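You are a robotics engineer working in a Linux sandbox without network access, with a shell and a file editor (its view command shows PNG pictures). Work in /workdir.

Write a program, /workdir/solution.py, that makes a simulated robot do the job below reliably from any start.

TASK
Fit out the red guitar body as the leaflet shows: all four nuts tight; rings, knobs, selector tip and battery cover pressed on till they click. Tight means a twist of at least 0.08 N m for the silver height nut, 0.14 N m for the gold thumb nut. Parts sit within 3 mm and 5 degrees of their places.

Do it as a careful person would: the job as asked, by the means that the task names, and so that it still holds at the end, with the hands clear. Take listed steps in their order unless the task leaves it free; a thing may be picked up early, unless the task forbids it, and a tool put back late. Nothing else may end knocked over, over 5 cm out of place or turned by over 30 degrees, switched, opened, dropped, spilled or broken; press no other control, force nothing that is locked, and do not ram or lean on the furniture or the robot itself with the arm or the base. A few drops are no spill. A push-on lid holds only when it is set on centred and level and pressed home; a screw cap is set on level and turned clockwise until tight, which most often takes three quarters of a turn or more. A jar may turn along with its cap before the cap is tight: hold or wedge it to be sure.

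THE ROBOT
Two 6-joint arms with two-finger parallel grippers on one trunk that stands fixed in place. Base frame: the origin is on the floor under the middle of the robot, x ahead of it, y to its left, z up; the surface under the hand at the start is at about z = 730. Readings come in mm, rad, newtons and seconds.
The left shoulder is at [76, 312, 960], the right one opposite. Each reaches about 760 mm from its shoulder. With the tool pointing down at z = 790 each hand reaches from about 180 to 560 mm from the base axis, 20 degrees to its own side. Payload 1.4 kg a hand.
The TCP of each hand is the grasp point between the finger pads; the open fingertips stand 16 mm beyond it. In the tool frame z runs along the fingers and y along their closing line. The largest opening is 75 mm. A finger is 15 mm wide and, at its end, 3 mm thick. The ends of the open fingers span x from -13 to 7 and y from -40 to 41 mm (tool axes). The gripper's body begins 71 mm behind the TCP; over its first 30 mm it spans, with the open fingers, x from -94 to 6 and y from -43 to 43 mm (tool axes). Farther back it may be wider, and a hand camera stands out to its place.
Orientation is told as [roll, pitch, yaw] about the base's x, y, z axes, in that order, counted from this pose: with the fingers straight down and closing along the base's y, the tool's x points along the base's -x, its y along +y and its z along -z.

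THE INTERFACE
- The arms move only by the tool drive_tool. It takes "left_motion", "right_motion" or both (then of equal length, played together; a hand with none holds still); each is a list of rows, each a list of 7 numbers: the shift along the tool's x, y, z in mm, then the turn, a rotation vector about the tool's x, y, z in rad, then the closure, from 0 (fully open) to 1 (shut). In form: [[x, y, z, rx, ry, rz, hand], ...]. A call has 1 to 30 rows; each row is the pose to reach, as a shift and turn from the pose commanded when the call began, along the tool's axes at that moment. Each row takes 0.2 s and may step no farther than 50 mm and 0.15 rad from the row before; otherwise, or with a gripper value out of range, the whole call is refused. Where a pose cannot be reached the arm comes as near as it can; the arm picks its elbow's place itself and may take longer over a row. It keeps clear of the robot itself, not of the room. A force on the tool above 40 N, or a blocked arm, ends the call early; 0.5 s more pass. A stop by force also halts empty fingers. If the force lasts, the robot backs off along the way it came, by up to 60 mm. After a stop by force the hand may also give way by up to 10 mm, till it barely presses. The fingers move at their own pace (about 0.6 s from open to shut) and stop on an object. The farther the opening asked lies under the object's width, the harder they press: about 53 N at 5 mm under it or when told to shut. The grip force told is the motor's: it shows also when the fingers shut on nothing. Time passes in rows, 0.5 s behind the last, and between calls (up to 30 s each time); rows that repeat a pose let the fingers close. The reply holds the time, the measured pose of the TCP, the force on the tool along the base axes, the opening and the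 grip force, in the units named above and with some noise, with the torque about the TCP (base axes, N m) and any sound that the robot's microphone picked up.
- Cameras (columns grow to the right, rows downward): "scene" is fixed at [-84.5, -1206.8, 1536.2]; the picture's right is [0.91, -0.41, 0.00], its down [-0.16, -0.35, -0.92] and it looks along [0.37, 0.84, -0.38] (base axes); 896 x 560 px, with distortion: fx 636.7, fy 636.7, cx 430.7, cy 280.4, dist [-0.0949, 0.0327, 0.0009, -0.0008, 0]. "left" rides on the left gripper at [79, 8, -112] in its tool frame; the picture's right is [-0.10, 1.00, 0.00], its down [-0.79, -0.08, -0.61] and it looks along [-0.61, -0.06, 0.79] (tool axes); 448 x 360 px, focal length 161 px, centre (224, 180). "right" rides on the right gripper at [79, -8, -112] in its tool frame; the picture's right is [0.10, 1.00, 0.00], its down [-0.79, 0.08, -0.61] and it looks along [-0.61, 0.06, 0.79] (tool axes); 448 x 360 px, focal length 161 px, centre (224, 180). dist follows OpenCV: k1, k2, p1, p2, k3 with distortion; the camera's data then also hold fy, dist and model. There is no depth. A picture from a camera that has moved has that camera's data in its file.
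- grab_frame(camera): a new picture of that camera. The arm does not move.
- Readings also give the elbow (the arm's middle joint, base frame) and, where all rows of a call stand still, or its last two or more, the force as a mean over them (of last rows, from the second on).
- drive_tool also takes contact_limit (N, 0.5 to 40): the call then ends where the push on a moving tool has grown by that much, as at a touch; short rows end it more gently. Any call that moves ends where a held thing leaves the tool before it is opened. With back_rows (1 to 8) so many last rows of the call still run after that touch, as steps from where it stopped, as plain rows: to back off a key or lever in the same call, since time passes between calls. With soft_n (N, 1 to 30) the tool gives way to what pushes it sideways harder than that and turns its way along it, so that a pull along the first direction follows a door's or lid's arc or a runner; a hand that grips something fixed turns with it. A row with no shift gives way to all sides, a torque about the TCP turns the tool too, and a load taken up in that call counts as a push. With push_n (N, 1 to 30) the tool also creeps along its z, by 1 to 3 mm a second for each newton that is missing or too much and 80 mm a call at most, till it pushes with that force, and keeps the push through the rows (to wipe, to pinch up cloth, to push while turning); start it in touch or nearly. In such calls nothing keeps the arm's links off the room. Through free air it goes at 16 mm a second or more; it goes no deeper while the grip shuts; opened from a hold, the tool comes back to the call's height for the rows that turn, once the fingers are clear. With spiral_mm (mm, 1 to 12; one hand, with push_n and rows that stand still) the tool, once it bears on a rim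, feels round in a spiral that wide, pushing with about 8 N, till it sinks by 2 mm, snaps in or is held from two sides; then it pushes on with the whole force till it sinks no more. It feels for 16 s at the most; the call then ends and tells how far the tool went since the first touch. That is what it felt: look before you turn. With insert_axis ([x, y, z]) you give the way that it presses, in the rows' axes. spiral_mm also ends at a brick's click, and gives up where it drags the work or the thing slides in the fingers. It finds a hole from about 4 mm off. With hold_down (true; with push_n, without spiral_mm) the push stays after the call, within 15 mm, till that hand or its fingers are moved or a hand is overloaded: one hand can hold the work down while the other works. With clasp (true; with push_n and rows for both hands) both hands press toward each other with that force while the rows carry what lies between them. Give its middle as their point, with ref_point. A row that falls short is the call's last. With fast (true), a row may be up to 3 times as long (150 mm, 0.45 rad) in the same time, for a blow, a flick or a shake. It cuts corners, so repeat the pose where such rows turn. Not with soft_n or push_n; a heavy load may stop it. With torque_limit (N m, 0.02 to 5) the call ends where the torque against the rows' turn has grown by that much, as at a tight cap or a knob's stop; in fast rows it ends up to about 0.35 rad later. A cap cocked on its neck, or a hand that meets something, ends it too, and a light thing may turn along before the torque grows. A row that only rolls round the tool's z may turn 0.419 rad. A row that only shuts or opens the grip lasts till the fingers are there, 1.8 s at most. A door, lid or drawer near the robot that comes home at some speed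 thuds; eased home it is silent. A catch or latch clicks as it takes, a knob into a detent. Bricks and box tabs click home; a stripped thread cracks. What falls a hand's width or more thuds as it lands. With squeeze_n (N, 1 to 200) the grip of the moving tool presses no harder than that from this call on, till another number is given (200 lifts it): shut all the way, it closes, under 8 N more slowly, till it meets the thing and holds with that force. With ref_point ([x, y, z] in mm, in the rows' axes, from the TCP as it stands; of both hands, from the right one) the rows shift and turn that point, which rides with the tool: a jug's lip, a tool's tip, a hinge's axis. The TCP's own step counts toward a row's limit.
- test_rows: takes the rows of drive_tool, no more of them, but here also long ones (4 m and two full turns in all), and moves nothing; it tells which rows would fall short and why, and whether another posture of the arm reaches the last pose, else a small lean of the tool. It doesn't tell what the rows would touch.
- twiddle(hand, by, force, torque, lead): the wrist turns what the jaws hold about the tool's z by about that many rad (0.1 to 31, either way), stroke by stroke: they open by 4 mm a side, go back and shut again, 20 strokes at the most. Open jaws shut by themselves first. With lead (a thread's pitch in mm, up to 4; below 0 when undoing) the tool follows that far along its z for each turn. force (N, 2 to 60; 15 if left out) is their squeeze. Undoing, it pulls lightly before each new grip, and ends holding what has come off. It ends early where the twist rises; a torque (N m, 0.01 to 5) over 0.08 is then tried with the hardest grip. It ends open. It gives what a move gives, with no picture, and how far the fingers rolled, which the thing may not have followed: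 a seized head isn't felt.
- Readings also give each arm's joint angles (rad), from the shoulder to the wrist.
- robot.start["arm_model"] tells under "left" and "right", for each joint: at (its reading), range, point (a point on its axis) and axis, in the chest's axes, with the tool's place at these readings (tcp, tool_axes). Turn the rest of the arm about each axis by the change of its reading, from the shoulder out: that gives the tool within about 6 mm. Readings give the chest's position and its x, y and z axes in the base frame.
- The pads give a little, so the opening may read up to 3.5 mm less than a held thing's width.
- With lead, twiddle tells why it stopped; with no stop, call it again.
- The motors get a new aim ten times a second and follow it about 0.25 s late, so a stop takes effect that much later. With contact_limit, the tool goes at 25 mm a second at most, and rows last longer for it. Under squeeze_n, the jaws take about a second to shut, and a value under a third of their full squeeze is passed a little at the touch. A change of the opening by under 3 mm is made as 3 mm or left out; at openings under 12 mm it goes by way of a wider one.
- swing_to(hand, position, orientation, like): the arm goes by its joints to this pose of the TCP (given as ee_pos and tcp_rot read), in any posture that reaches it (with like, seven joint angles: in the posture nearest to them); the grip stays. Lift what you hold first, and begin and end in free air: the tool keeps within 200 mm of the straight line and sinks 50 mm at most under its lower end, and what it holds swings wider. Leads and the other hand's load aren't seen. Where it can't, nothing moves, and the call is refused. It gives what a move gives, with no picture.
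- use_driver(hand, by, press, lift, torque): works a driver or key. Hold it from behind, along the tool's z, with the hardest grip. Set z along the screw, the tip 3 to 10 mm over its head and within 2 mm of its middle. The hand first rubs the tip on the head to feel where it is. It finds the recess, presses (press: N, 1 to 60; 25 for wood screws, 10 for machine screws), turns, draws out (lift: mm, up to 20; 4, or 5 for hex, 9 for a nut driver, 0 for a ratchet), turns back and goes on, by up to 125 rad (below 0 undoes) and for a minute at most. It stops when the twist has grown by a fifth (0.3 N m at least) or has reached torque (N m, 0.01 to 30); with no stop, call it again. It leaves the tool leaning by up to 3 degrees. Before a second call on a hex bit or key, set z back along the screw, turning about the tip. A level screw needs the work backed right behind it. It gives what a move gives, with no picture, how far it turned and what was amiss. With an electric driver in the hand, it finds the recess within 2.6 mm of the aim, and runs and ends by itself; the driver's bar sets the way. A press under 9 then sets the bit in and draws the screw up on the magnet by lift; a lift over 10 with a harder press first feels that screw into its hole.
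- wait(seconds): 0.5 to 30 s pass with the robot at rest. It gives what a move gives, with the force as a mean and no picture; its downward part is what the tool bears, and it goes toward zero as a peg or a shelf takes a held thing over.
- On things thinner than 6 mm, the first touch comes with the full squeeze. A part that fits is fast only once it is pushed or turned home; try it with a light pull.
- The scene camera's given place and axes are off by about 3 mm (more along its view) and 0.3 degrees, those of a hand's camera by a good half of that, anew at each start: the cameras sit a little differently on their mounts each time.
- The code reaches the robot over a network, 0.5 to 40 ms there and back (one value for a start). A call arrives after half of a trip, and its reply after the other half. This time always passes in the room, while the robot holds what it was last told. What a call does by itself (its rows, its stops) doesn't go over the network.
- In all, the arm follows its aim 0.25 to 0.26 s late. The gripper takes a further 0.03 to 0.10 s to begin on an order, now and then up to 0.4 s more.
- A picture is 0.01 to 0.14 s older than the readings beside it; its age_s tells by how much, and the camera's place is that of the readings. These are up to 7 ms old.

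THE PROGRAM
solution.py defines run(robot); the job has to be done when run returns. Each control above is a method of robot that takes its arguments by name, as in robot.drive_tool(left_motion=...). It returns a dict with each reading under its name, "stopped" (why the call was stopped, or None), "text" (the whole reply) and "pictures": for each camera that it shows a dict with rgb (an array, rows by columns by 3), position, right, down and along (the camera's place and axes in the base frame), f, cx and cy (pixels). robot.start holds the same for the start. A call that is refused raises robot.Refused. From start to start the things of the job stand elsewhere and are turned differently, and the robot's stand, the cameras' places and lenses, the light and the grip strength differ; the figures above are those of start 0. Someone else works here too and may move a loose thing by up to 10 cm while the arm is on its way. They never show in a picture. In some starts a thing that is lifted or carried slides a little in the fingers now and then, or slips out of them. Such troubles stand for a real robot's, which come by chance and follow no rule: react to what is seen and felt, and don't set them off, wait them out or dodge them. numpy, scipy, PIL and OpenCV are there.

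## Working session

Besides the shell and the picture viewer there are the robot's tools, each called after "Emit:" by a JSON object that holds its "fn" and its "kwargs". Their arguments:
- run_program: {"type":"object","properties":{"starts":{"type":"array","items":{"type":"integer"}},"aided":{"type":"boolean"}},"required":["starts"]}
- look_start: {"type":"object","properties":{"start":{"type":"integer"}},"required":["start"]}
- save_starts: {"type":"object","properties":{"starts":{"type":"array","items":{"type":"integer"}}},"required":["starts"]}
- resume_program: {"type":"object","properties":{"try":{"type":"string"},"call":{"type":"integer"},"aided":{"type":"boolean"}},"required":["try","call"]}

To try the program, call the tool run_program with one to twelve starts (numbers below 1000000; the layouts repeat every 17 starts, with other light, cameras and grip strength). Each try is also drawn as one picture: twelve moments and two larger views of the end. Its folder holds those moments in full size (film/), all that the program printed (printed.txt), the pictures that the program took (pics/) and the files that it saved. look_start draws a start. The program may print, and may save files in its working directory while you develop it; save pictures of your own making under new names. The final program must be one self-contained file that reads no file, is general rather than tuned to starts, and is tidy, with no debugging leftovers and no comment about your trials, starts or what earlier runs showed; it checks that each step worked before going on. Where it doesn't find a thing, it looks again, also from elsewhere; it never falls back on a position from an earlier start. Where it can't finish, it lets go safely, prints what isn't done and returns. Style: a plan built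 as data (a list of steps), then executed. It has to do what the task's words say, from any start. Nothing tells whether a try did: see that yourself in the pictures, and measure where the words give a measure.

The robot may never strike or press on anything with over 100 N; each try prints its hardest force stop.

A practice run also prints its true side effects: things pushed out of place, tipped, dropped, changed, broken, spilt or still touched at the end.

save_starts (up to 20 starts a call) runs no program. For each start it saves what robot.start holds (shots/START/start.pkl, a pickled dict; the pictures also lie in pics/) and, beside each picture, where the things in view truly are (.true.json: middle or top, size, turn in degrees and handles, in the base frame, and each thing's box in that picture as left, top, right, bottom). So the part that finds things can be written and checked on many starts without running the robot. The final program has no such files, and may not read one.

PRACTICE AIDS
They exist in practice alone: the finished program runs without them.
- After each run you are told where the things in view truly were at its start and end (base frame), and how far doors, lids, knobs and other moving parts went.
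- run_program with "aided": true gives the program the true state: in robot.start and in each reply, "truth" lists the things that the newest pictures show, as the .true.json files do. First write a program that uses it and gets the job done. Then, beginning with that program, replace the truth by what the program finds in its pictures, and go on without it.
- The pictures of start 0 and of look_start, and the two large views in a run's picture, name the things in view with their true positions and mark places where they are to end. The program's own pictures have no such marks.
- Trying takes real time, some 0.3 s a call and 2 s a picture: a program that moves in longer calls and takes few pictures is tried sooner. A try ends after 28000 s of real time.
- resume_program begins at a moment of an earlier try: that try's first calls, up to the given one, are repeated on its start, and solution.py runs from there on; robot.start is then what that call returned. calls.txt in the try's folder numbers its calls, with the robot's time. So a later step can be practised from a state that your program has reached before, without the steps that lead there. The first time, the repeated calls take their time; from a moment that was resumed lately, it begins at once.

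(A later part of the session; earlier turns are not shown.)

```bash
cd /workdir; cat dev/55_plan.py dev/70_act.py
```

```text
# ---------------------------------------------------------------- planning grasps

PEGS = [(-180, 10), (-145, -120), (2, -97), (88, -114)]
STANDS = [(247, -45, 16, 0), (322, -50, 8, 0)]  # x, y, radius, top
STOPS = [(330, 0), (350, 120), (350, -120), (400, 230), (400, -230), (430, 340), (430, -340)]  # in the base frame
NEAREST = 295.0  # nothing is set down nearer to the robot than this
TRUNK_X = 165.0  # the hands stay farther ahead than this
MOVE_COST = 5.0
NUT_ROOM = 6.0  # how far each finger stands off a nut between strokes


class Ground:
    """The height of whatever the hand must keep off, as a map."""

    CELL, CORNER, SIZE = 1.5, np.array([-690.0, -480.0]), (920, 560)

    def __init__(self, parts):
        self.map = np.full(self.SIZE[::-1], TABLE_Z - BODY_Z, np.float32)
        self.add(BOARD, BOARD_Z - BODY_Z)
        self.add(OUTLINE, 0)
        for x, y, r, top in [(x, y, 8, -12) for x, y in PEGS] + STANDS:
            self.add(circle(r, x, y), top)
        for y in range(185, 300, 10):
            self.add(rectangle(640, 200, 20, y + 100), (y - 195) * 3.0)
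        for shape, T in [(POSTS, np.eye(4))] + [(part.kind.shape, part.pose) for part in parts]:
            for body in shape.solids:
                points = apply(T, body.corners)
                self.add(cv2.convexHull(points[:, :2].astype(np.float32))[:, 0], points[:, 2].max())
        self.maps = np.array([cv2.dilate(self.map, cv2.getStructuringElement(cv2.MORPH_ELLIPSE, (n, n))) + margin
                              for n, margin in ((13, 3.0), (3, 0.8))])

    def cells(self, xy):
        return np.clip(((xy - self.CORNER) / self.CELL).round(), 0, np.subtract(self.SIZE, 1)).astype(np.int32)

    def add(self, outline, top):
        cells = self.cells(outline)
        (i, j), (k, m) = cells.min(0), cells.max(0) + 1
        window = self.map[j:m, i:k]
        inside = cv2.fillPoly(np.zeros(window.shape, np.uint8), [cells - [i, j]], 1) > 0
        window[inside] = np.maximum(window[inside], top)

    def height(self, xy):
        cells = self.cells(xy)
        return self.map[cells[..., 1], cells[..., 0]]

    def clearance(self, poses, width, body):
        """How far each pose of a hand that is open so wide stays above everything; -inf at the trunk."""
        points = hand_at(width) @ poses[:, :3, :3].transpose(0, 2, 1) + poses[:, None, :3, 3]
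        cells = self.cells(points[..., :2])
        above = (points[..., 2] - self.maps[HAND_TIP.astype(int), cells[..., 1], cells[..., 0]]).min(1)
        return np.where((points @ body[0, :3]).min(1) + body[0, 3] > TRUNK_X, above, -np.inf)

    def rests(self, kind, body):
        """Poses in which a part could be set down on the bench, clear of other things and near the robot."""
        kernel = np.ones((3, 3), np.uint8)
        flat = (cv2.dilate(self.map, kernel) == cv2.erode(self.map, kernel)) & (self.map <= BOARD_Z - BODY_Z)
        room = cv2.distanceTransform(flat.astype(np.uint8), cv2.DIST_L2, 3) * self.CELL
        xy = np.stack(np.meshgrid(*[np.arange(0, n, 4) for n in self.SIZE]), -1).reshape(-1, 2) * self.CELL + self.CORNER
        ahead = apply(body, at_height(xy, 0))[:, :2]
        worth = np.where(ahead[:, 0] > NEAREST, 4 * np.minimum(room[::4, ::4].ravel(), kind.radius + 30), -np.inf)
        for i in {(worth - np.linalg.norm(ahead - anchor, axis=1)).argmax() for anchor in STOPS}:
            for up in kind.rests:
                for yaw in np.arange(1 if kind.round and up[2] else 8) * np.pi / (8 if up[2] else 4):
                    pose = resting(kind, rot(yaw * Z) @ turn_onto(up, Z), np.r_[xy[i], self.height(xy[i])])
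                    cells = self.cells(apply(pose, kind.shape.edges[:, :3])[:, :2])
                    if room[cells[:, 1], cells[:, 0]].min() > 5:
                        yield pose


def pose_costs(hand, ground, poses, width, opening, drop=0.0, spare=0.06):
    """What speaks against each tool pose (inf if it can't be taken), and how much higher it has to stay."""
    shape, T = poses.shape[:-2], poses.reshape(-1, 4, 4)
    width, opening = (np.broadcast_to(w, shape).ravel() for w in (width, opening))
    cost, lift = np.full(len(T), np.inf), np.zeros(len(T))
    cant, tilt = np.abs(T[:, 2, 1]), np.arccos(np.clip(-T[:, 2, 2], -1, 1))
    i = np.flatnonzero((cant < 0.6) & (tilt < 1.25))
    room = np.min([hand.chain.room(hand.geometry.rough_joints(frame(z * Z) @ T[i])) for z in (0, 45)], 0)
    i, room = i[room > spare], room[room > spare]
    clear = np.min([ground.clearance(T[i], w[i], hand.geometry.body) for w in (width, opening)], 0)
    lift[i] = np.maximum(-clear, 0)
    total = 0.06 / np.minimum(room, 0.3) + 1.5 * tilt[i] ** 2 + 6 * cant[i] ** 2 + 0.3 * lift[i]
    cost[i] = np.where(lift[i] <= drop, total + 0.3 / (1 + np.abs(clear)), np.inf)
    return cost.reshape(shape), lift.reshape(shape)


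def squared(kind, pose):
    """The same pose, but a round part is spun so that its y lies level."""
    if not kind.round or abs(pose[2, 2]) > 0.9999:
        return pose
    y = unit(cross(Z, pose[:3, 2]))
    return frame(pose[:3, 3], np.c_[cross(y, pose[:3, 2]), y, pose[:3, 2]])


def grasp_costs(hands, ground, kind, pose, drop=0.0):
    """The cost of each hand's each grasp of a part at this pose, and the tool's pose for it."""
    g = kind.grasps
    T = (squared(kind, pose) @ kind.alike)[:, None] @ g.poses
    cost = np.array([pose_costs(hand, ground, T, g.width, g.opening, drop)[0] for hand in hands])
    return cost.min(1), T[cost.argmin(1), np.arange(len(g.cost))]


@dataclass
class Move:
    """One pick and place: the hand, the tool's pose at the part, the pinch, and where the part goes."""
    hand: "Hand"
    tool: np.ndarray
    pinch: Pinch
    target: np.ndarray
    final: bool
    cost: float


def plan_move(hands, ground, part, goal, drop, taker=None, stage=False):
    """The first move of the cheapest way to bring a part to its goal, with stops on the bench if need be."""
    kind, g = part.kind, part.kind.grasps
    take, tools = grasp_costs(hands, ground, kind, part.pose)
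    take = take + g.cost + [[0 if taker in (None, hand) else np.inf] for hand in hands]
    leaning = np.arccos(np.clip(-g.poses[:, 2, 2] if not kind.two_sided else np.abs(g.poses[:, 2, 2]), -1, 1))
    onward = np.where(g.final, 1.5 * grasp_costs(hands, ground, kind, goal, drop)[0] + g.cost + 8 * leaning ** 2, np.inf)
    ways = [(take + onward + (np.inf if stage or not part.upright else 0), None)]
    stops = []
    if ways[0][0].min() > MOVE_COST + 3:
        for pose in ground.rests(kind, hands[0].geometry.body):
            cost = grasp_costs(hands, ground, kind, pose)[0]
            aslant = np.min([cost[:, like] + 0.4 * abs(step) for step, like in kind.toppled.items()], 0)
            stops.append((pose, cost + g.cost, aslant if pose[2, 2] > 0.9 else cost + 3))
        between = np.full_like(onward, np.inf)
        for _ in range(4 if stops else 0):
            totals = np.array([put + (again + (np.minimum(onward, between) if pose[2, 2] > 0.9 else between)).min()
                               for pose, again, put in stops]) + MOVE_COST
            between = totals.min(0)
            ways.append((take + between, totals.argmin(0)))
    cost, which = min(ways, key=lambda way: way[0].min())
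    if not np.isfinite(cost.min()):
        return None
    h, j = np.unravel_index(cost.argmin(), cost.shape)
    target = goal if which is None else stops[which[h, j]][0]
    return Move(hands[h], tools[h, j], kind.pinches[g.pinch[j]], target, which is None, cost.min())


def plan_stroke(hands, ground, nut):
    """The hand, the tool's first pose and the angle of the best stroke that turns a nut clockwise."""
    g, best = nut.kind.grasps, (np.inf, None)
    tools = (frame(nut.place) @ nut.kind.alike[:ROUND])[::-1, None] @ g.poses
    for hand in hands:
        cost = pose_costs(hand, ground, tools, g.width, g.width + 2 * NUT_ROOM, spare=0.08)[0]
        worst = cost
        for steps in range(1, ROUND // 2 + 1):
            worst = np.maximum(worst, np.roll(cost, -steps, 0))
            total = worst + 1.5 * g.cost + 12 / steps
            if total.min() < best[0]:
                best = (total.min(), (hand, tools[np.unravel_index(total.argmin(), total.shape)], 2 * np.pi * steps / ROUND))
    return best[1]


# ---------------------------------------------------------------- handling the parts


def in_axes(R, cov):
    """A pose covariance that is given in a frame's own axes, in the world's."""
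    M = np.kron(np.eye(2), R)
    return M @ cov @ M.T


def fused(cov, information):
    return np.linalg.inv(np.linalg.inv(cov) + information)


class Bench:
    """The two hands, what is known of the parts, and the skills to handle them."""

    def __init__(self, robot):
        self.robot = robot
        self.hands = [Hand(robot, side) for side in ("left", "right")]
        self.parts, self.pockets, self.busy = [], dict(POCKETS), None

    def ground(self, *without):
        return Ground([part for part in self.parts if part not in without])

    def use(self, hand):
        """Get the other hand out of the way."""
        if self.busy not in (None, hand):
            self.busy.travel(PARKED, 0)
        self.busy = hand

    def marks(self):
        return [(shape, np.eye(4)) for shape in (*self.pockets.values(), BOARD_EDGE, POSTS)]

    def look(self, hand):
        view = hand.look()
        own = len(view.screens)
        view.screens += [(part.kind.shape, view.tool @ hand.hold if part is hand.load else part.pose)
                         for part in self.parts if part.fitted or part is hand.load]
        tool = view.tool
        view.anchored = learn_from(hand, view, self.marks())
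        view.screens = view.screens[:own]
        return view

    def screens(self, part):
        near = [(p.kind.shape, p.pose) for p in self.parts if p is not part and np.linalg.norm(p.place - part.place) < 110]
        return near + [(BODY, np.eye(4))]

    def refit(self, hand, view, part, reaches=(6, 4, 3, 2)):
        """Bring what is known of a part's pose up to date with a picture; gives the fit's score."""
        doubt = hand.geometry.doubt(view.q, view.lag, part.place)
        result = fit([view], part.kind.shape, part.pose, part.cov + doubt, reaches, screens=self.screens(part))
        if result.score > 0.3:
            part.pose, part.cov = result.pose, fused(part.cov + doubt, result.information) + doubt
        return result.score

    def refit_load(self, hand, view):
        part = hand.load
        start = view.tool @ hand.hold
        sight = unit(start[:3, 3] - view.eye)
        cov = in_axes(view.tool[:3, :3], spread([1.2, 0.5, 1.2], [0.01, 0.012, 0.015]))
        cov[:3, :3] -= 0.9 * np.outer(cov[:3, :3] @ sight, cov[:3, :3] @ sight) / (sight @ cov[:3, :3] @ sight)
        result = fit([view], part.kind.shape, start, cov, (5, 3, 2))
        note(tag='load', twist=twist_to(hand.hold, inv(view.tool) @ result.pose), score=result.score, pose=result.pose, view=view.pose, kind=part.kind.name)
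        if result.score > 0.3:
            hand.hold = inv(view.tool) @ result.pose
        part.pose = view.tool @ hand.hold
        return result.score

    def pick(self, part, goal, drop):
        """Take a part up on its way to the goal; gives the planned move."""
        ground, hover, taker = self.ground(part), None, None
        for _ in range(4):
            move = plan_move(self.hands, ground, part, goal, drop, taker)
            if move is None:
                raise Trouble(f"no way was found to take the {part.kind.name}")
            hand = taker = move.hand
            above = raised(move.tool, 40)
            if hover is not None and np.linalg.norm(twist_to(hover, above) * [1, 1, 1, 50, 50, 50]) < 15:
                break
            self.use(hand)
            hover, hand.opening = above, move.pinch.opening
            hand.travel(hover, 3)
            score = self.refit(hand, self.look(hand), part)
            say(f"  hover score {score:.2f}")
        hand.settle(raised(move.tool, 20), 1.2)
        miss = hand.glide(move.tool)
        hand.grip(0, squeeze_n=200)
        hold = inv(hand.pose) @ part.pose
        say(f"  {hand.side} cost {move.cost:.1f} tilt {angle(move.tool[:3, 2], -Z):.2f} final {move.final} miss {miss[:3]} width {hand.width} of {move.pinch.width}")
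        planned = inv(move.tool) @ part.pose
        planned[:3, 3] += (hold - planned)[:3, 3] * [1, 0, 1]
        hand.load, hand.hold = part, planned
        hand.glide(raised(hand.pose, 30), shake=0, step=10)
        self.refit_load(hand, self.look(hand))
        return move

    def tool_for(self, hand, goal, drop, opening, topple=0.0):
        """The best tool pose at which the load is at the goal, and how far above it has to be let go."""
        kind, hold = hand.load.kind, hand.hold
        tools = goal @ kind.alike @ inv(hold)
        cost, lift = pose_costs(hand, self.ground(hand.load), tools, hand.width, opening, drop, 0.02)
        if not np.isfinite(cost.min()):
            raise Trouble(f"the {kind.name} can't be brought to its place in this hold")
        return tools[cost.argmin()], lift[cost.argmin()]

    def put(self, move):
        """Set the load down on the bench, aslant if it has to be and will fall upright."""
        hand, part = move.hand, move.hand.load
        kind, ground = part.kind, self.ground(part)
        spot = np.r_[move.target[:2, 3], ground.height(move.target[:2, 3])]
        slants = np.linspace(-1, 1, 9) * kind.topple * (move.target[2, 2] > 0.9)
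        tools = np.array([resting(kind, (move.target @ alike @ inv(hand.hold) @ frame(R=rot(s * Y)) @ hand.hold)[:3, :3], spot)
                          for s in slants for alike in kind.alike]) @ inv(hand.hold)
        cost, lift = pose_costs(hand, ground, tools, hand.width, move.pinch.opening, 3, 0.02)
        cost += 3 * np.abs(slants).repeat(len(kind.alike))
        if not np.isfinite(cost.min()):
            raise Trouble(f"the {kind.name} can't be set down in this hold")
        tool = raised(tools[cost.argmin()], lift[cost.argmin()])
        hand.travel(raised(tool, 30), 1)
        hand.glide(raised(tool, 0.5))
        self.let_go(hand, move.pinch.opening)
        part.pose = resting(kind, turn_onto(part.pose[:3, :3] @ move.target[2, :3], Z) @ part.pose[:3, :3], spot)
        part.cov = spread([4, 4, 1], [0.02, 0.02, 0.1])

    def fetch(self, part, goal, drop):
        for _ in range(5):
            move = self.pick(part, goal, drop)
            if move.final:
                return move
            self.put(move)
        raise Trouble(f"no good hold of the {part.kind.name} was found")

    def let_go(self, hand, opening):
        part = hand.load
        hand.grip(opening)
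        part.pose, hand.load = hand.pose @ hand.hold, None
        hand.glide(raised(hand.pose, 35), shake=0, step=10)

    def insert(self, hand, goal, entry, drop, opening, base=None):
        """Bring the load over its place and feel it in; entry is how far above the goal it first may touch."""
        tool, lift = self.tool_for(hand, goal if base is None else base.pose @ goal, drop + 2, opening)
        turned = tool @ hand.hold if base is None else inv(base.pose) @ tool @ hand.hold
        hand.travel(raised(tool, entry + 22), 3)
        for height in (entry + 10, None):
            view = self.look(hand)
            self.refit_load(hand, view)
            if base is not None:
                self.refit(hand, view, base, (4, 3, 2))
            tool = hand.pose @ inv(view.tool) @ (turned if base is None else base.pose @ turned) @ inv(hand.hold)
            if height:
                hand.settle(raised(tool, height), 2)
        self.peck(hand, tool, entry)
        here = hand.pose
        tool[:2, 3] = here[:2, 3]
        miss = hand.glide(raised(tool, lift - 1.5))
        say(f"  down: miss {miss[:3]} {np.degrees(miss[3:])} F {hand.reply[hand.side + '_ft_force']} lift {lift:.1f}")
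        return tool

    def peck(self, hand, tool, entry):
        """Dab the load on the rim, each time where the hole most likely is, until it sinks in."""
        grid = np.stack(np.meshgrid(*[np.arange(-5, 5.1, 0.25)] * 2), -1)
        far = (grid ** 2).sum(-1)
        belief = np.exp(-far / (2 * 1.1 ** 2)) + 0.05 * np.exp(-far / (2 * 2.5 ** 2))
        top, sunk = entry, max(entry - 5, 0.45 * entry)
        for attempt in range(16):
            offset = grid.reshape(-1, 2)[cv2.GaussianBlur(belief, (0, 0), 3).argmax()]
            hand.settle(hand.over(frame(tool[:3, 3] + [*offset, top], tool[:3, :3]), 5), 1.3)
            hand.dip(hand.pose[2, 3] - tool[2, 3] - top + 2.5)
            landed = now = twist_to(tool, hand.pose)
            for _ in range(3):
                before = now[2]
                hand.wiggle()
                now = twist_to(tool, hand.pose)
                if now[2] < sunk or before - now[2] < 1:
                    break
            say(f"  peck {attempt} aim {offset} landed {landed[:3]} now {now[:3]}")
            if now[2] < sunk:
                return
            belief *= 1 - 0.85 * np.exp(-(((grid - landed[:2]) ** 2).sum(-1) / 1.2 ** 2) ** 2)
            top = now[2] + 0.5
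            hand.glide(raised(hand.pose, 6), shake=0)
        raise Trouble(f"the {hand.load.kind.name} did not go in")
```

```bash
cd /workdir; cat exp/m4.py exp/rec.py exp/cal.py exp/dev.py exp/m6.py exp/survey.py b.sh r.sh build.py rl.py vl.py lib.py tools.py
```

```text
def truth_of(h, part):
    h.look(); ps = [(truth_part(t, h.geometry.body), t) for t in h.robot.truth if NAMES.get(t['name']) is part.kind]
    return min(ps, key=lambda a: np.linalg.norm(a[0].place - part.place)) if ps else (part, dict(yaw=0, centre=[0, 0, 0]))
def strokes(bench, part, squeezes):
    T0 = None; h0 = None; stuck = 0; at = part.place.copy()
    for stroke in range(30):
        if stuck >= len(squeezes): break
        h, T, turn = plan_stroke(bench.hands, bench.ground(part), part); bench.use(h); h.opening = 33.
        if T0 is None or h is not h0 or np.linalg.norm(twist_to(T, T0)[3:]) > .01: h.glide(raised(h.pose, 25), shake=0, step=10); h.travel(raised(T, 25), 0)
        else: h.circle(raised(frame(part.place, rot(-turn * Z)) @ frame(-part.place) @ T, 2), part.place, turn)
        T0, h0 = T, h; h.settle(T, 1.2); h.grip(0, squeeze_n=squeezes[stuck]); out = []; y0 = truth_of(h, part)[1]['yaw']; total = 0
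        for k in range(3):
            S = frame(part.place, rot(-turn * k / 3 * Z)) @ frame(-part.place) @ T
            ok = h.circle(S, part.place, -turn / 3, 2.); r = h.reply; p, tr = truth_of(h, part); d = (y0 - tr['yaw'] + 180) % 360 - 180; y0 = tr['yaw']; total += d
            out.append('e6 %.0f Tz %.2f d%d z%.0f%s' % ((h.aim - h.q)[5] * 1e3, r[h.side + '_wrist_torque'][2], d, p.place[2], extra(r['text'])))
        say('  s%d sq %d tilt %.2f turn %d: ' % (stroke, squeezes[stuck], angle(T[:3, 2], -Z), np.degrees(turn)) + '; '.join(out))
        stuck += total < .8 * np.degrees(turn)
        part.pose = frame([*at[:2], p.place[2] - .5]); h.grip(33, squeeze_n=200)
    h.glide(raised(h.pose, 30), shake=0, step=10)
def run(robot):
    robot = Rec(robot); bench = None
    try:
        bench = start_up(robot); b = true_body(bench.hands[0].geometry.body); nuts = b[1, 3] > -20 and b[0, 3] < 500; say(str(b[:2, 3]))
        A = [(TAILPIECE, (TAIL_X, 0, 8), 23.5, 6, 0), (HEIGHT_NUT, (BRIDGE_X, -BRIDGE_Y, 10), 15, 2, (5, 10, 15)), (HEIGHT_NUT, (BRIDGE_X, BRIDGE_Y, 10), 15, 2, (10, 20, 30, 40, 60, 60)),
             (BRIDGE, (BRIDGE_X, 0, 15), 11, 6, 0), (THUMB_NUT, (TAIL_X, -TAIL_Y, 24), 7, 2, (5, 10, 15)), (THUMB_NUT, (TAIL_X, TAIL_Y, 24), 7, 2, (10, 20, 30, 40, 60, 60))]
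        B = [(SILVER_PICKUP, (PICKUP_X[0], 0, -2), 15, 8, 0), (BLACK_PICKUP, (PICKUP_X[1], 0, -2), 15, 8, 0), (RING, (PICKUP_X[0], 0, 4), 11, 2, 'press'), (RING, (PICKUP_X[1], 0, 4), 11, 2, 'press'),
             (BATTERY, (*BATTERY_AT, -9), 17.5, 12, 0), (SELECTOR, (*SELECTOR_AT, 6), 15, 5, 0), (PLATE, (*PLATE_AT, 2), 14.5, 5, 0), (COVER, (*BATTERY_AT, 4), 5, 2, 'press'),
             (TIP, (*SELECTOR_AT, 24), 12, 1, 'press'), (KNOB, (PLATE_AT[0] - SHAFT_X, PLATE_AT[1], 14.5), 12, 1, 'press'), (KNOB, (PLATE_AT[0] + SHAFT_X, PLATE_AT[1], 14.5), 12, 1, 'press')]
        for kind, at, entry, drop, then in (A if nuts else B):
            say('%s t %d call %d' % (kind.name, robot.t, robot.n)); goal = frame(at)
            try:
                bench.parts = [p for p in bench.parts if p.fitted] + [p for p in true_parts(bench, robot) if not (abs(p.place[0]) < 150 and abs(p.place[1]) < 110)]
                part = nearest(bench, kind); move = bench.fetch(part, goal, drop); h = move.hand
                tool = bench.insert(h, goal, entry, drop, move.pinch.opening)
                if then == 'press':
                    say('  before: %s' % truth_of(h, part)[0].place)
                    for force in (6, 12, 18, 25, 32):
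                        pose, heard = h.press(force)
                        say('  press %d: z %.1f true %s %s' % (force, (pose @ h.hold)[2, 3], truth_of(h, part)[0].place, extra(heard)))
                        if 'click' in heard: break
                z = (h.pose @ h.hold)[2, 3]
                bench.let_go(h, move.pinch.opening); part.fitted = True; p, t = truth_of(h, part); part.pose = frame([*at[:2], p.place[2] - .5])
                say('  let go at %.1f, true %s yaw %s tilt %s' % (z, p.place, t['yaw'], t.get('tilt'))); bench.pockets.pop(kind.name.replace('control ', ''), None)
                if isinstance(then, tuple): strokes(bench, part, then)
            except Exception as e:
                say(traceback.format_exc()[-300:] if not isinstance(e, Trouble) else '  TROUBLE %s' % e)
                h = bench.busy; h.relax(); h.glide(raised(h.pose, 25), shake=0)
                if h.load is not None:
                    h.travel(PARKED); h.grip(75); h.load.fitted = True; h.load.pose = frame([600, 0, 0]); h.load = None
    except Exception:
        say(traceback.format_exc())
    dump(robot, bench.hands)


import pickle, time, traceback
LOG = []
np.set_printoptions(suppress=True, precision=1, linewidth=200)
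class Rec:
    "records every call"
    def __init__(s, robot):
        s.r, s.start, s.Refused, s.n, s.truth, s.t = robot, robot.start, robot.Refused, 0, robot.start.get('truth'), 0
    def __getattr__(s, name):
        def call(**kw):
            rep = getattr(s.r, name)(**kw); s.n += 1; s.t = rep.get('t', s.t)
            if rep.get('truth'): s.truth = rep['truth']
            keep = dict(rep)
            if keep.get('pictures'): keep['pictures'] = {c: {**p, 'rgb': cv2.imencode('.png', np.ascontiguousarray(p['rgb']), [cv2.IMWRITE_PNG_COMPRESSION, 1])[1]} for c, p in keep['pictures'].items()}
            LOG.append(dict(n=s.n, call=name, args=kw, reply=keep))
            return rep
        return call
def note(**kw): LOG.append(dict(call='note', **kw))
def dump(robot, hands):
    pickle.dump(dict(log=LOG, start=robot.start, geo={h.side: {k: v for k, v in h.geometry.__dict__.items() if k != 'chain'} for h in hands}), open('log.pkl', 'wb'))
MARKS = [(s, np.eye(4)) for s in (*POCKETS.values(), BOARD_EDGE)]
def snap(hand, tag):
    v = hand.look(); ok = learn_from(hand, v, MARKS)
    note(tag=tag, side=hand.side, q=v.q, lag=v.lag, width=hand.width, pose=v.pose, tool=v.tool, ok=ok)
    return v
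def calibrate(hand):
    hand.relax()
    hand.geometry.fit_mount([hand.robot.start['pictures'][hand.side]], 75.)
    find_body(hand, MARKS)
    views = []
    for x, y, d, tilt, turn, lean in ((-30, 0, 230, .3, .9, 0), (-60, 0, 210, .1, 1.5, .3), (0, -30, 210, .6, .4, -.3), (-40, 0, 200, 0, -.5, .3), (-30, 0, 220, .4, -1.4, -.1), (-60, -20, 190, .7, -.3, .1)):
        T = hand.reachable_gaze(np.array([x, y, 0.]), d, tilt, turn, lean)
        if T is not None:
            hand.travel(T, 4); views.append(snap(hand, 'cal'))
    return views
def say(text): open('say.txt', 'a').write(text + '\n'); note(tag='say', text=text)
def extra(text): return ' | '.join(l for l in text.split('\n') if not l.startswith(('left_', 'right_', 'chest', 'head', 't:', 'left joints', 'right joints')))
def true_parts(bench, robot):
    body = bench.hands[0].geometry.body; seen = {}
    for e in LOG:
        for t in (e.get('reply') or {}).get('truth') or []:
            if t['name'] in NAMES: seen = {k: v for k, v in seen.items() if k[0] != t['name'] or np.linalg.norm(np.subtract(k[1], t['centre'])) > 8}; seen[(t['name'], tuple(t['centre']))] = t
    ps = [truth_part(t, body) for t in seen.values()][::-1]
    return [p for i, p in enumerate(ps) if sum(q.kind is p.kind for q in ps[:i]) < (2 if p.kind in (RING, KNOB, HEIGHT_NUT, THUMB_NUT) else 1)]
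def true_near(hand, part):
    "truth of the nearest thing of that kind, in the guitar frame"
    ps = [(p, t) for p, t in ((truth_part(t, hand.geometry.body), t) for t in hand.robot.truth) if p and p.kind is part.kind]
    if not ps: return None
    p, t = min(ps, key=lambda a: np.linalg.norm(a[0].place - part.place))
    return '%s yaw %s tilt %s' % (p.place, t['yaw'], t.get('tilt'))
def start_up(robot, sides=('left', 'right')):
    bench = Bench(robot)
    for hand in sorted(bench.hands, key=lambda h: h.q[0]): hand.travel(PARKED, 0)
    bench.hands = [h for h in bench.hands if h.side in sides]
    for hand in bench.hands:
        bench.use(hand); calibrate(hand)
        for x, y in ((240, -100), (400, -100), (300, 90)):
            T = hand.reachable_gaze(np.array([-hand.chain.mirror * x, y, -36.]), 250, .1)
            if T is not None: hand.travel(T, 4); snap(hand, 'survey')
    bench.parts = true_parts(bench, robot)
    return bench
def nearest(bench, kind): return min([p for p in bench.parts if p.kind is kind and not p.fitted], key=lambda p: np.linalg.norm(p.place) + 300 * (abs(p.pose[2, 2]) < .9))
def reading(hand):
    r = hand.reply; s = hand.side
    return 'z %.1f F %s T %s w %.1f ff %.1f' % (hand.pose[2, 3], r[s + '_ft_force'], r[s + '_wrist_torque'], hand.width, r[s + '_finger_force'])
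def run(robot):
    robot = Rec(robot); bench = Bench(robot); L, R = bench.hands; rng = np.random.default_rng(0)
    try:
        for hand in sorted(bench.hands, key=lambda h: h.q[0]): hand.travel(PARKED, 0)
        for turn in (-1.2, -.2, .6):
            for sign in (1, -1):
                T = frame([380, -120, 110], rot(sign * turn * Z) @ DOWN)
                if R.chain.room(R.geometry.rough_joints(T)) < .05: continue
                R.travel(T, 2); target = apply(R.pose, [80, -8, -110]); best = None
                for _ in range(6000):
                    G = frame(target + rng.normal(0, 1, 3) * 130 + [0, 150, -60], rot(rng.normal(0, .7, 3)) @ DOWN)
                    if L.chain.room(L.geometry.rough_joints(G)) < .1 or L.lowest(G) < 50: continue
                    c = apply(inv(G @ L.geometry.mount), target); a, b = apply(G, hand_at(75)), apply(T, hand_at(75))
                    if c[2] < 50 or abs(c[0]) > .8 * c[2] or not -.8 * c[2] < c[1] < -.1 * c[2] or a[:, 0].min() < 170: continue
                    if np.linalg.norm(a[:, None] - b, axis=2).min() > 60 and (best is None or np.linalg.norm(c) < best[0]): best = (np.linalg.norm(c), G)
                if best:
                    L.travel(best[1], 4); v = L.look(); note(tag='cam', view=v.pose, other=R.pose); L.travel(PARKED, 0)
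    except Exception:
        say(traceback.format_exc())
    dump(robot, bench.hands)
def run(robot):
    robot = Rec(robot); hands = [Hand(robot, s) for s in ('left', 'right')]; rng = np.random.default_rng()
    try:
        for hand in sorted(hands, key=lambda h: h.q[0]): hand.travel(PARKED, 0)
        for hand in hands:
            calibrate(hand); g = hand.geometry; m = -hand.chain.mirror
            print(hand.side, g.body[:3, 3], np.degrees(rotvec(g.body[:3, :3])), len(g.sightings))
            for x, y in ((0, -190), (220, -140), (400, -140), (420, 90), (240, 90)):
                T = hand.reachable_gaze(np.array([m * x, y, -36.]), 250, .1)
                if T is not None:
                    hand.travel(T, 4); snap(hand, 'survey')
            back = inv(frame([*g.body[:2, 3], 778], g.body[:3, :3]))
            seen = {}
            for e in LOG:
                for t in (e.get('reply') or {}).get('truth') or []: seen[(t['name'], tuple(np.round(np.array(t['centre']) / 8)))] = t
            ts = [t for t in seen.values() if 'size' in t and max(t['size']) < 110 and 'plug' not in t['name'] and t['centre'][1] * hand.chain.mirror > -60]
            ts.sort(key=lambda t: -abs(t['centre'][1]))
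            for t in ts:
                p = apply(back, t['centre']); p[2] = t['centre'][2] - 778
                for k in range(2):
                    for tries in range(40):
                        turn = rng.uniform(-1.5, 1.5); tilt = rng.uniform(-.1, .1) if k == 0 and tries < 15 else rng.uniform(0, .7)
                        out = p - apply(inv(g.body), hand.chain.shoulder)
                        R = rot(np.arctan2(out[1], out[0]) * Z) @ rot(turn * Z) @ rot(-tilt * Y) @ DOWN
                        T = frame(p + [*rng.uniform(-15, 15, 2), rng.uniform(45, 70) if k == 0 else rng.uniform(70, 130)], R)
                        if hand.chain.room(g.rough_joints(T)) > .08 and hand.lowest(T) > (-5 if p[0] ** 2 > 260 ** 2 else 25) and apply(T, HAND_CORNERS)[:, 1].max() < (400 if abs(p[0]) > 330 else 200): break
                    else:
                        T = hand.reachable_gaze(p, rng.uniform(170, 230), .3, rng.uniform(-.5, .5))
                    if T is not None:
                        hand.opening = 75. if k else float(rng.uniform(25, 75))
                        hand.travel(T, 4); snap(hand, 'part')
            hand.opening = 75.
            hand.travel(PARKED)
    except Exception:
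        traceback.print_exc()
    dump(robot, hands)
#!/bin/bash
cd /workdir && python3 build.py exp/rec.py exp/cal.py exp/truth.py exp/dev.py exp/$1.py && python3 -c "exec(open('solution.py').read())"
#!/bin/bash
cd /workdir; export OMP_NUM_THREADS=1 OPENBLAS_NUM_THREADS=1 PYTHONPATH=/workdir:/workdir/tmp:$PYTHONPATH; exec python3 "$@"
import glob,sys
def source(extra=()):
    return ''.join(open(f).read() for f in sorted(glob.glob('/workdir/dev/[0-9][0-9]_*.py'))+list(extra))
if __name__=='__main__':
    open('/workdir/solution.py','w').write(source(sys.argv[1:]))
"read run logs"
from lib import *
def readlog(path):
    D=pickle.load(open(path+'/log.pkl','rb'))
    return D
def picture(e):
    p=dict(next(iter(e['reply']['pictures'].values()))); p['rgb']=cv2.imdecode(p['rgb'],1); return p
def geos(d):
    G={}
    for side,old in d['geo'].items():
        g=Geometry(d['start'],side); g.__dict__.update(old); G[side]=g
    return G
def pose_at(G,e,side): return G[side].tool(G[side].chain.inverse(read_pose(e['reply'],side)))
"overlay of the fit notes of a run: vl.py RUN first last [radius]"
from rl import *
def show(run,a,b,r=45,tags=('load','fit'),out='tmp/a.png',s=4,cols=4,kind=None):
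    d=readlog(run); ims=[]; pic=None; K={k.name:k for k in globals().values() if isinstance(k,Kind)}
    for e in d['log']:
        if e['call']=='grab_frame': pic=e
        if e.get('tag') in tags and a<=pic['n']<=b and kind in (None,e['kind']):
            v=View(picture(pic),e['view']); im=draw(v,K[e['kind']].shape,e['pose'],s=s)
            im=draw(v,[(p,np.eye(4)) for p in (POSTS,*POCKETS.values())],np.eye(4),im,s,(255,255,0))
            c=cut(im,v,e['pose'][:3,3]-[0,0,8*(e['tag']=='load')],r,s,380); cv2.putText(c,'%d %s %.2f'%(pic['n'],e['tag'],e['score']),(4,16),0,.55,(0,255,255),2); ims.append(c)
            if 'twist' in e: print(pic['n'],e['kind'],e['twist'][:3],np.degrees(e['twist'][3:]),'%.2f'%e['score'],e['pose'][:3,3])
    montage(ims,cols,out)
if __name__=='__main__': show('runs/'+sys.argv[1],int(sys.argv[2]),int(sys.argv[3]),*map(int,sys.argv[4:5]),**({'kind':sys.argv[5]} if len(sys.argv)>5 else {}))
import build,pickle,inspect,time,glob,sys
exec(compile(build.source(),'<lib>','exec'))
from tools import montage
from scipy.spatial import cKDTree
np.set_printoptions(suppress=True,precision=2,linewidth=200)
def campose(pic): return frame(pic['position'],rot(rotvec(np.c_[pic['right'],pic['down'],pic['along']])))
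def defaults(f): return {k:v.default for k,v in inspect.signature(f).parameters.items() if isinstance(v.default,float)}
def aspieces(p): return [(p,np.eye(4))] if isinstance(p,Shape) else p
def refine(make,params,groups,its=4,sd=2.,reach=2,verbose=True,fixed=()):
    "groups: dicts views,pose,cov,prior,screens,arg"
    P=dict(params); keys=[k for k in P if k not in fixed]
    for it in range(its):
        A=np.eye(len(keys))/sd**2; b=np.array([(params[k]-P[k]) for k in keys])/sd**2; sc=[]; cache={}
        for g in groups:
            arg=g.get('arg',())
            if arg not in cache:
                base=aspieces(make(*arg,**P)); pts=lambda pc:np.vstack([apply(T,s.edges[:,:3]) for s,T in pc]); p0=pts(base); D=[]
                for k in keys:
                    p1=pts(aspieces(make(*arg,**{**P,k:P[k]+.01}))); d=(p1[cKDTree(p1).query(p0)[1]]-p0)/.01; d[np.linalg.norm(d,axis=1)>6]=0; D.append(d)
                cache[arg]=(base,cKDTree(p0),np.stack(D,-1))
            base,tree,D=cache[arg]
            r=fit(g['views'],base,g['pose'],g['cov'],(3,2),g['prior'],g.get('screens',())); g['pose']=r.pose; g['score']=r.score; sc.append(r.score)
            ev=[e for e in (edge_evidence(v,base,r.pose,reach,g.get('screens',())) for v in g['views']) if e is not None]
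            if not ev or r.score<g.get('least',.15): continue
            pt,sl,w,off,st=(np.concatenate(x) for x in zip(*ev))
            J=np.einsum('ni,nik->nk',sl[:,:3]@r.pose[:3,:3],D[tree.query(apply(inv(r.pose),pt))[1]])
            m=st*np.exp(-.5*(off/(.5*reach))**2); sh=m/(m.sum(1,keepdims=True)+.1); W=w*sh.sum(1); y=w*(sh*off).sum(1)
            S=np.linalg.inv(g['cov']); App=sl.T@(sl*W[:,None])+S; Apk=sl.T@(J*W[:,None]); bp=sl.T@y+S@twist_to(r.pose,g['prior'])
            K=np.linalg.solve(App,Apk); A+=J.T@(J*W[:,None])-Apk.T@K; b+=J.T@y-K.T@bp
        d=np.linalg.solve(A,b)
        for k,x in zip(keys,d): P[k]+=float(x)
    if verbose: print('score %.3f'%np.mean(sc),', '.join('%s=%.1f'%(k,P[k]) for k in keys),'| last step %.2f'%np.abs(d).max())
    return P
def draw(view,pieces,T,im=None,s=3,col=(0,255,0),screens=()):
    if im is None: im=cv2.resize(view.rgb[...,::-1],None,fx=s,fy=s,interpolation=cv2.INTER_CUBIC)
    for sh,L in aspieces(pieces):
        e=sh.seen_from(apply(inv(T@L),view.eye)); p=apply(T@L,e[:,:3]); p=p[view.shows(p,2,screens)]
        for u in (view.project(p)[0]+.5)*s-.5: cv2.circle(im,(int(u[0]*16),int(u[1]*16)),10,col,-1,cv2.LINE_AA,4)
    return im
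def cut(im,view,p,r,s=3,out=None):
    u=(view.project(np.array(p,float))[0]+.5)*s
    o=cv2.getRectSubPix(im,(int(2*r*s),)*2,(float(u[0]),float(u[1])))[::-1,::-1].copy()
    return cv2.resize(o,(out,out),interpolation=cv2.INTER_AREA) if out else o
import cv2, numpy as np, json, pickle, glob
def montage(files, cols, out, scale=1.0, crop=None):
    ims=[]
    for f in files:
        im=cv2.imread(f) if isinstance(f,str) else f
        if crop: im=im[crop[1]:crop[3],crop[0]:crop[2]]
        if scale!=1: im=cv2.resize(im,None,fx=scale,fy=scale,interpolation=cv2.INTER_CUBIC if scale>1 else cv2.INTER_AREA)
        ims.append(im)
    h=max(i.shape[0] for i in ims); w=max(i.shape[1] for i in ims)
    rows=(len(ims)+cols-1)//cols
    M=np.zeros((rows*h,cols*w,3),np.uint8)
    for k,i in enumerate(ims):
        r,c=divmod(k,cols); M[r*h:r*h+i.shape[0],c*w:c*w+i.shape[1]]=i
    cv2.imwrite(out,M)
def proj(pic,X):
    X=np.atleast_2d(X)-pic['position']; z=X@pic['along']
    return np.stack([pic['cx']+pic['f']*(X@pic['right'])/z,pic['cy']+pic['f']*(X@pic['down'])/z],-1)
def crop(rgb,uv,r,scale,flip=True):
    M=np.array([[scale,0,(r-uv[0])*scale],[0,scale,(r-uv[1])*scale]],float)
    o=cv2.warpAffine(np.ascontiguousarray(rgb[...,::-1]),M,(int(2*r*scale),)*2,flags=cv2.INTER_CUBIC)
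    return o[::-1,::-1].copy() if flip else o
def rect(pic,O,ex,ey,x0,x1,y0,y1,s,interp=cv2.INTER_CUBIC):
    "picture on the plane O+x*ex+y*ey; x right, y up"
    xs=np.arange(x0,x1,1/s); ys=np.arange(y1,y0,-1/s)
    X,Y=np.meshgrid(xs,ys); P=np.array(O)+X[...,None]*np.array(ex)+Y[...,None]*np.array(ey)
    uv=proj(pic,P.reshape(-1,3)).reshape(*X.shape,2).astype(np.float32)-0.5
    return cv2.remap(np.ascontiguousarray(pic['rgb'][...,::-1]),uv[...,0],uv[...,1],interp)
def grid(im,x0,x1,y0,y1,s,step=20):
    for x in range(int(np.ceil(x0/step))*step,x1,step):
        u=int((x-x0)*s); cv2.line(im,(u,0),(u,8),(255,255,0),1); cv2.putText(im,str(x),(u-10,20),0,.35,(255,255,0),1)
        for y in range(int(np.ceil(y0/step))*step,y1,step): cv2.circle(im,(u,int((y1-y)*s)),1,(255,255,0),-1)
    for y in range(int(np.ceil(y0/step))*step,y1,step):
        v=int((y1-y)*s); cv2.putText(im,str(y),(2,v+4),0,.35,(255,255,0),1)
    return im
```

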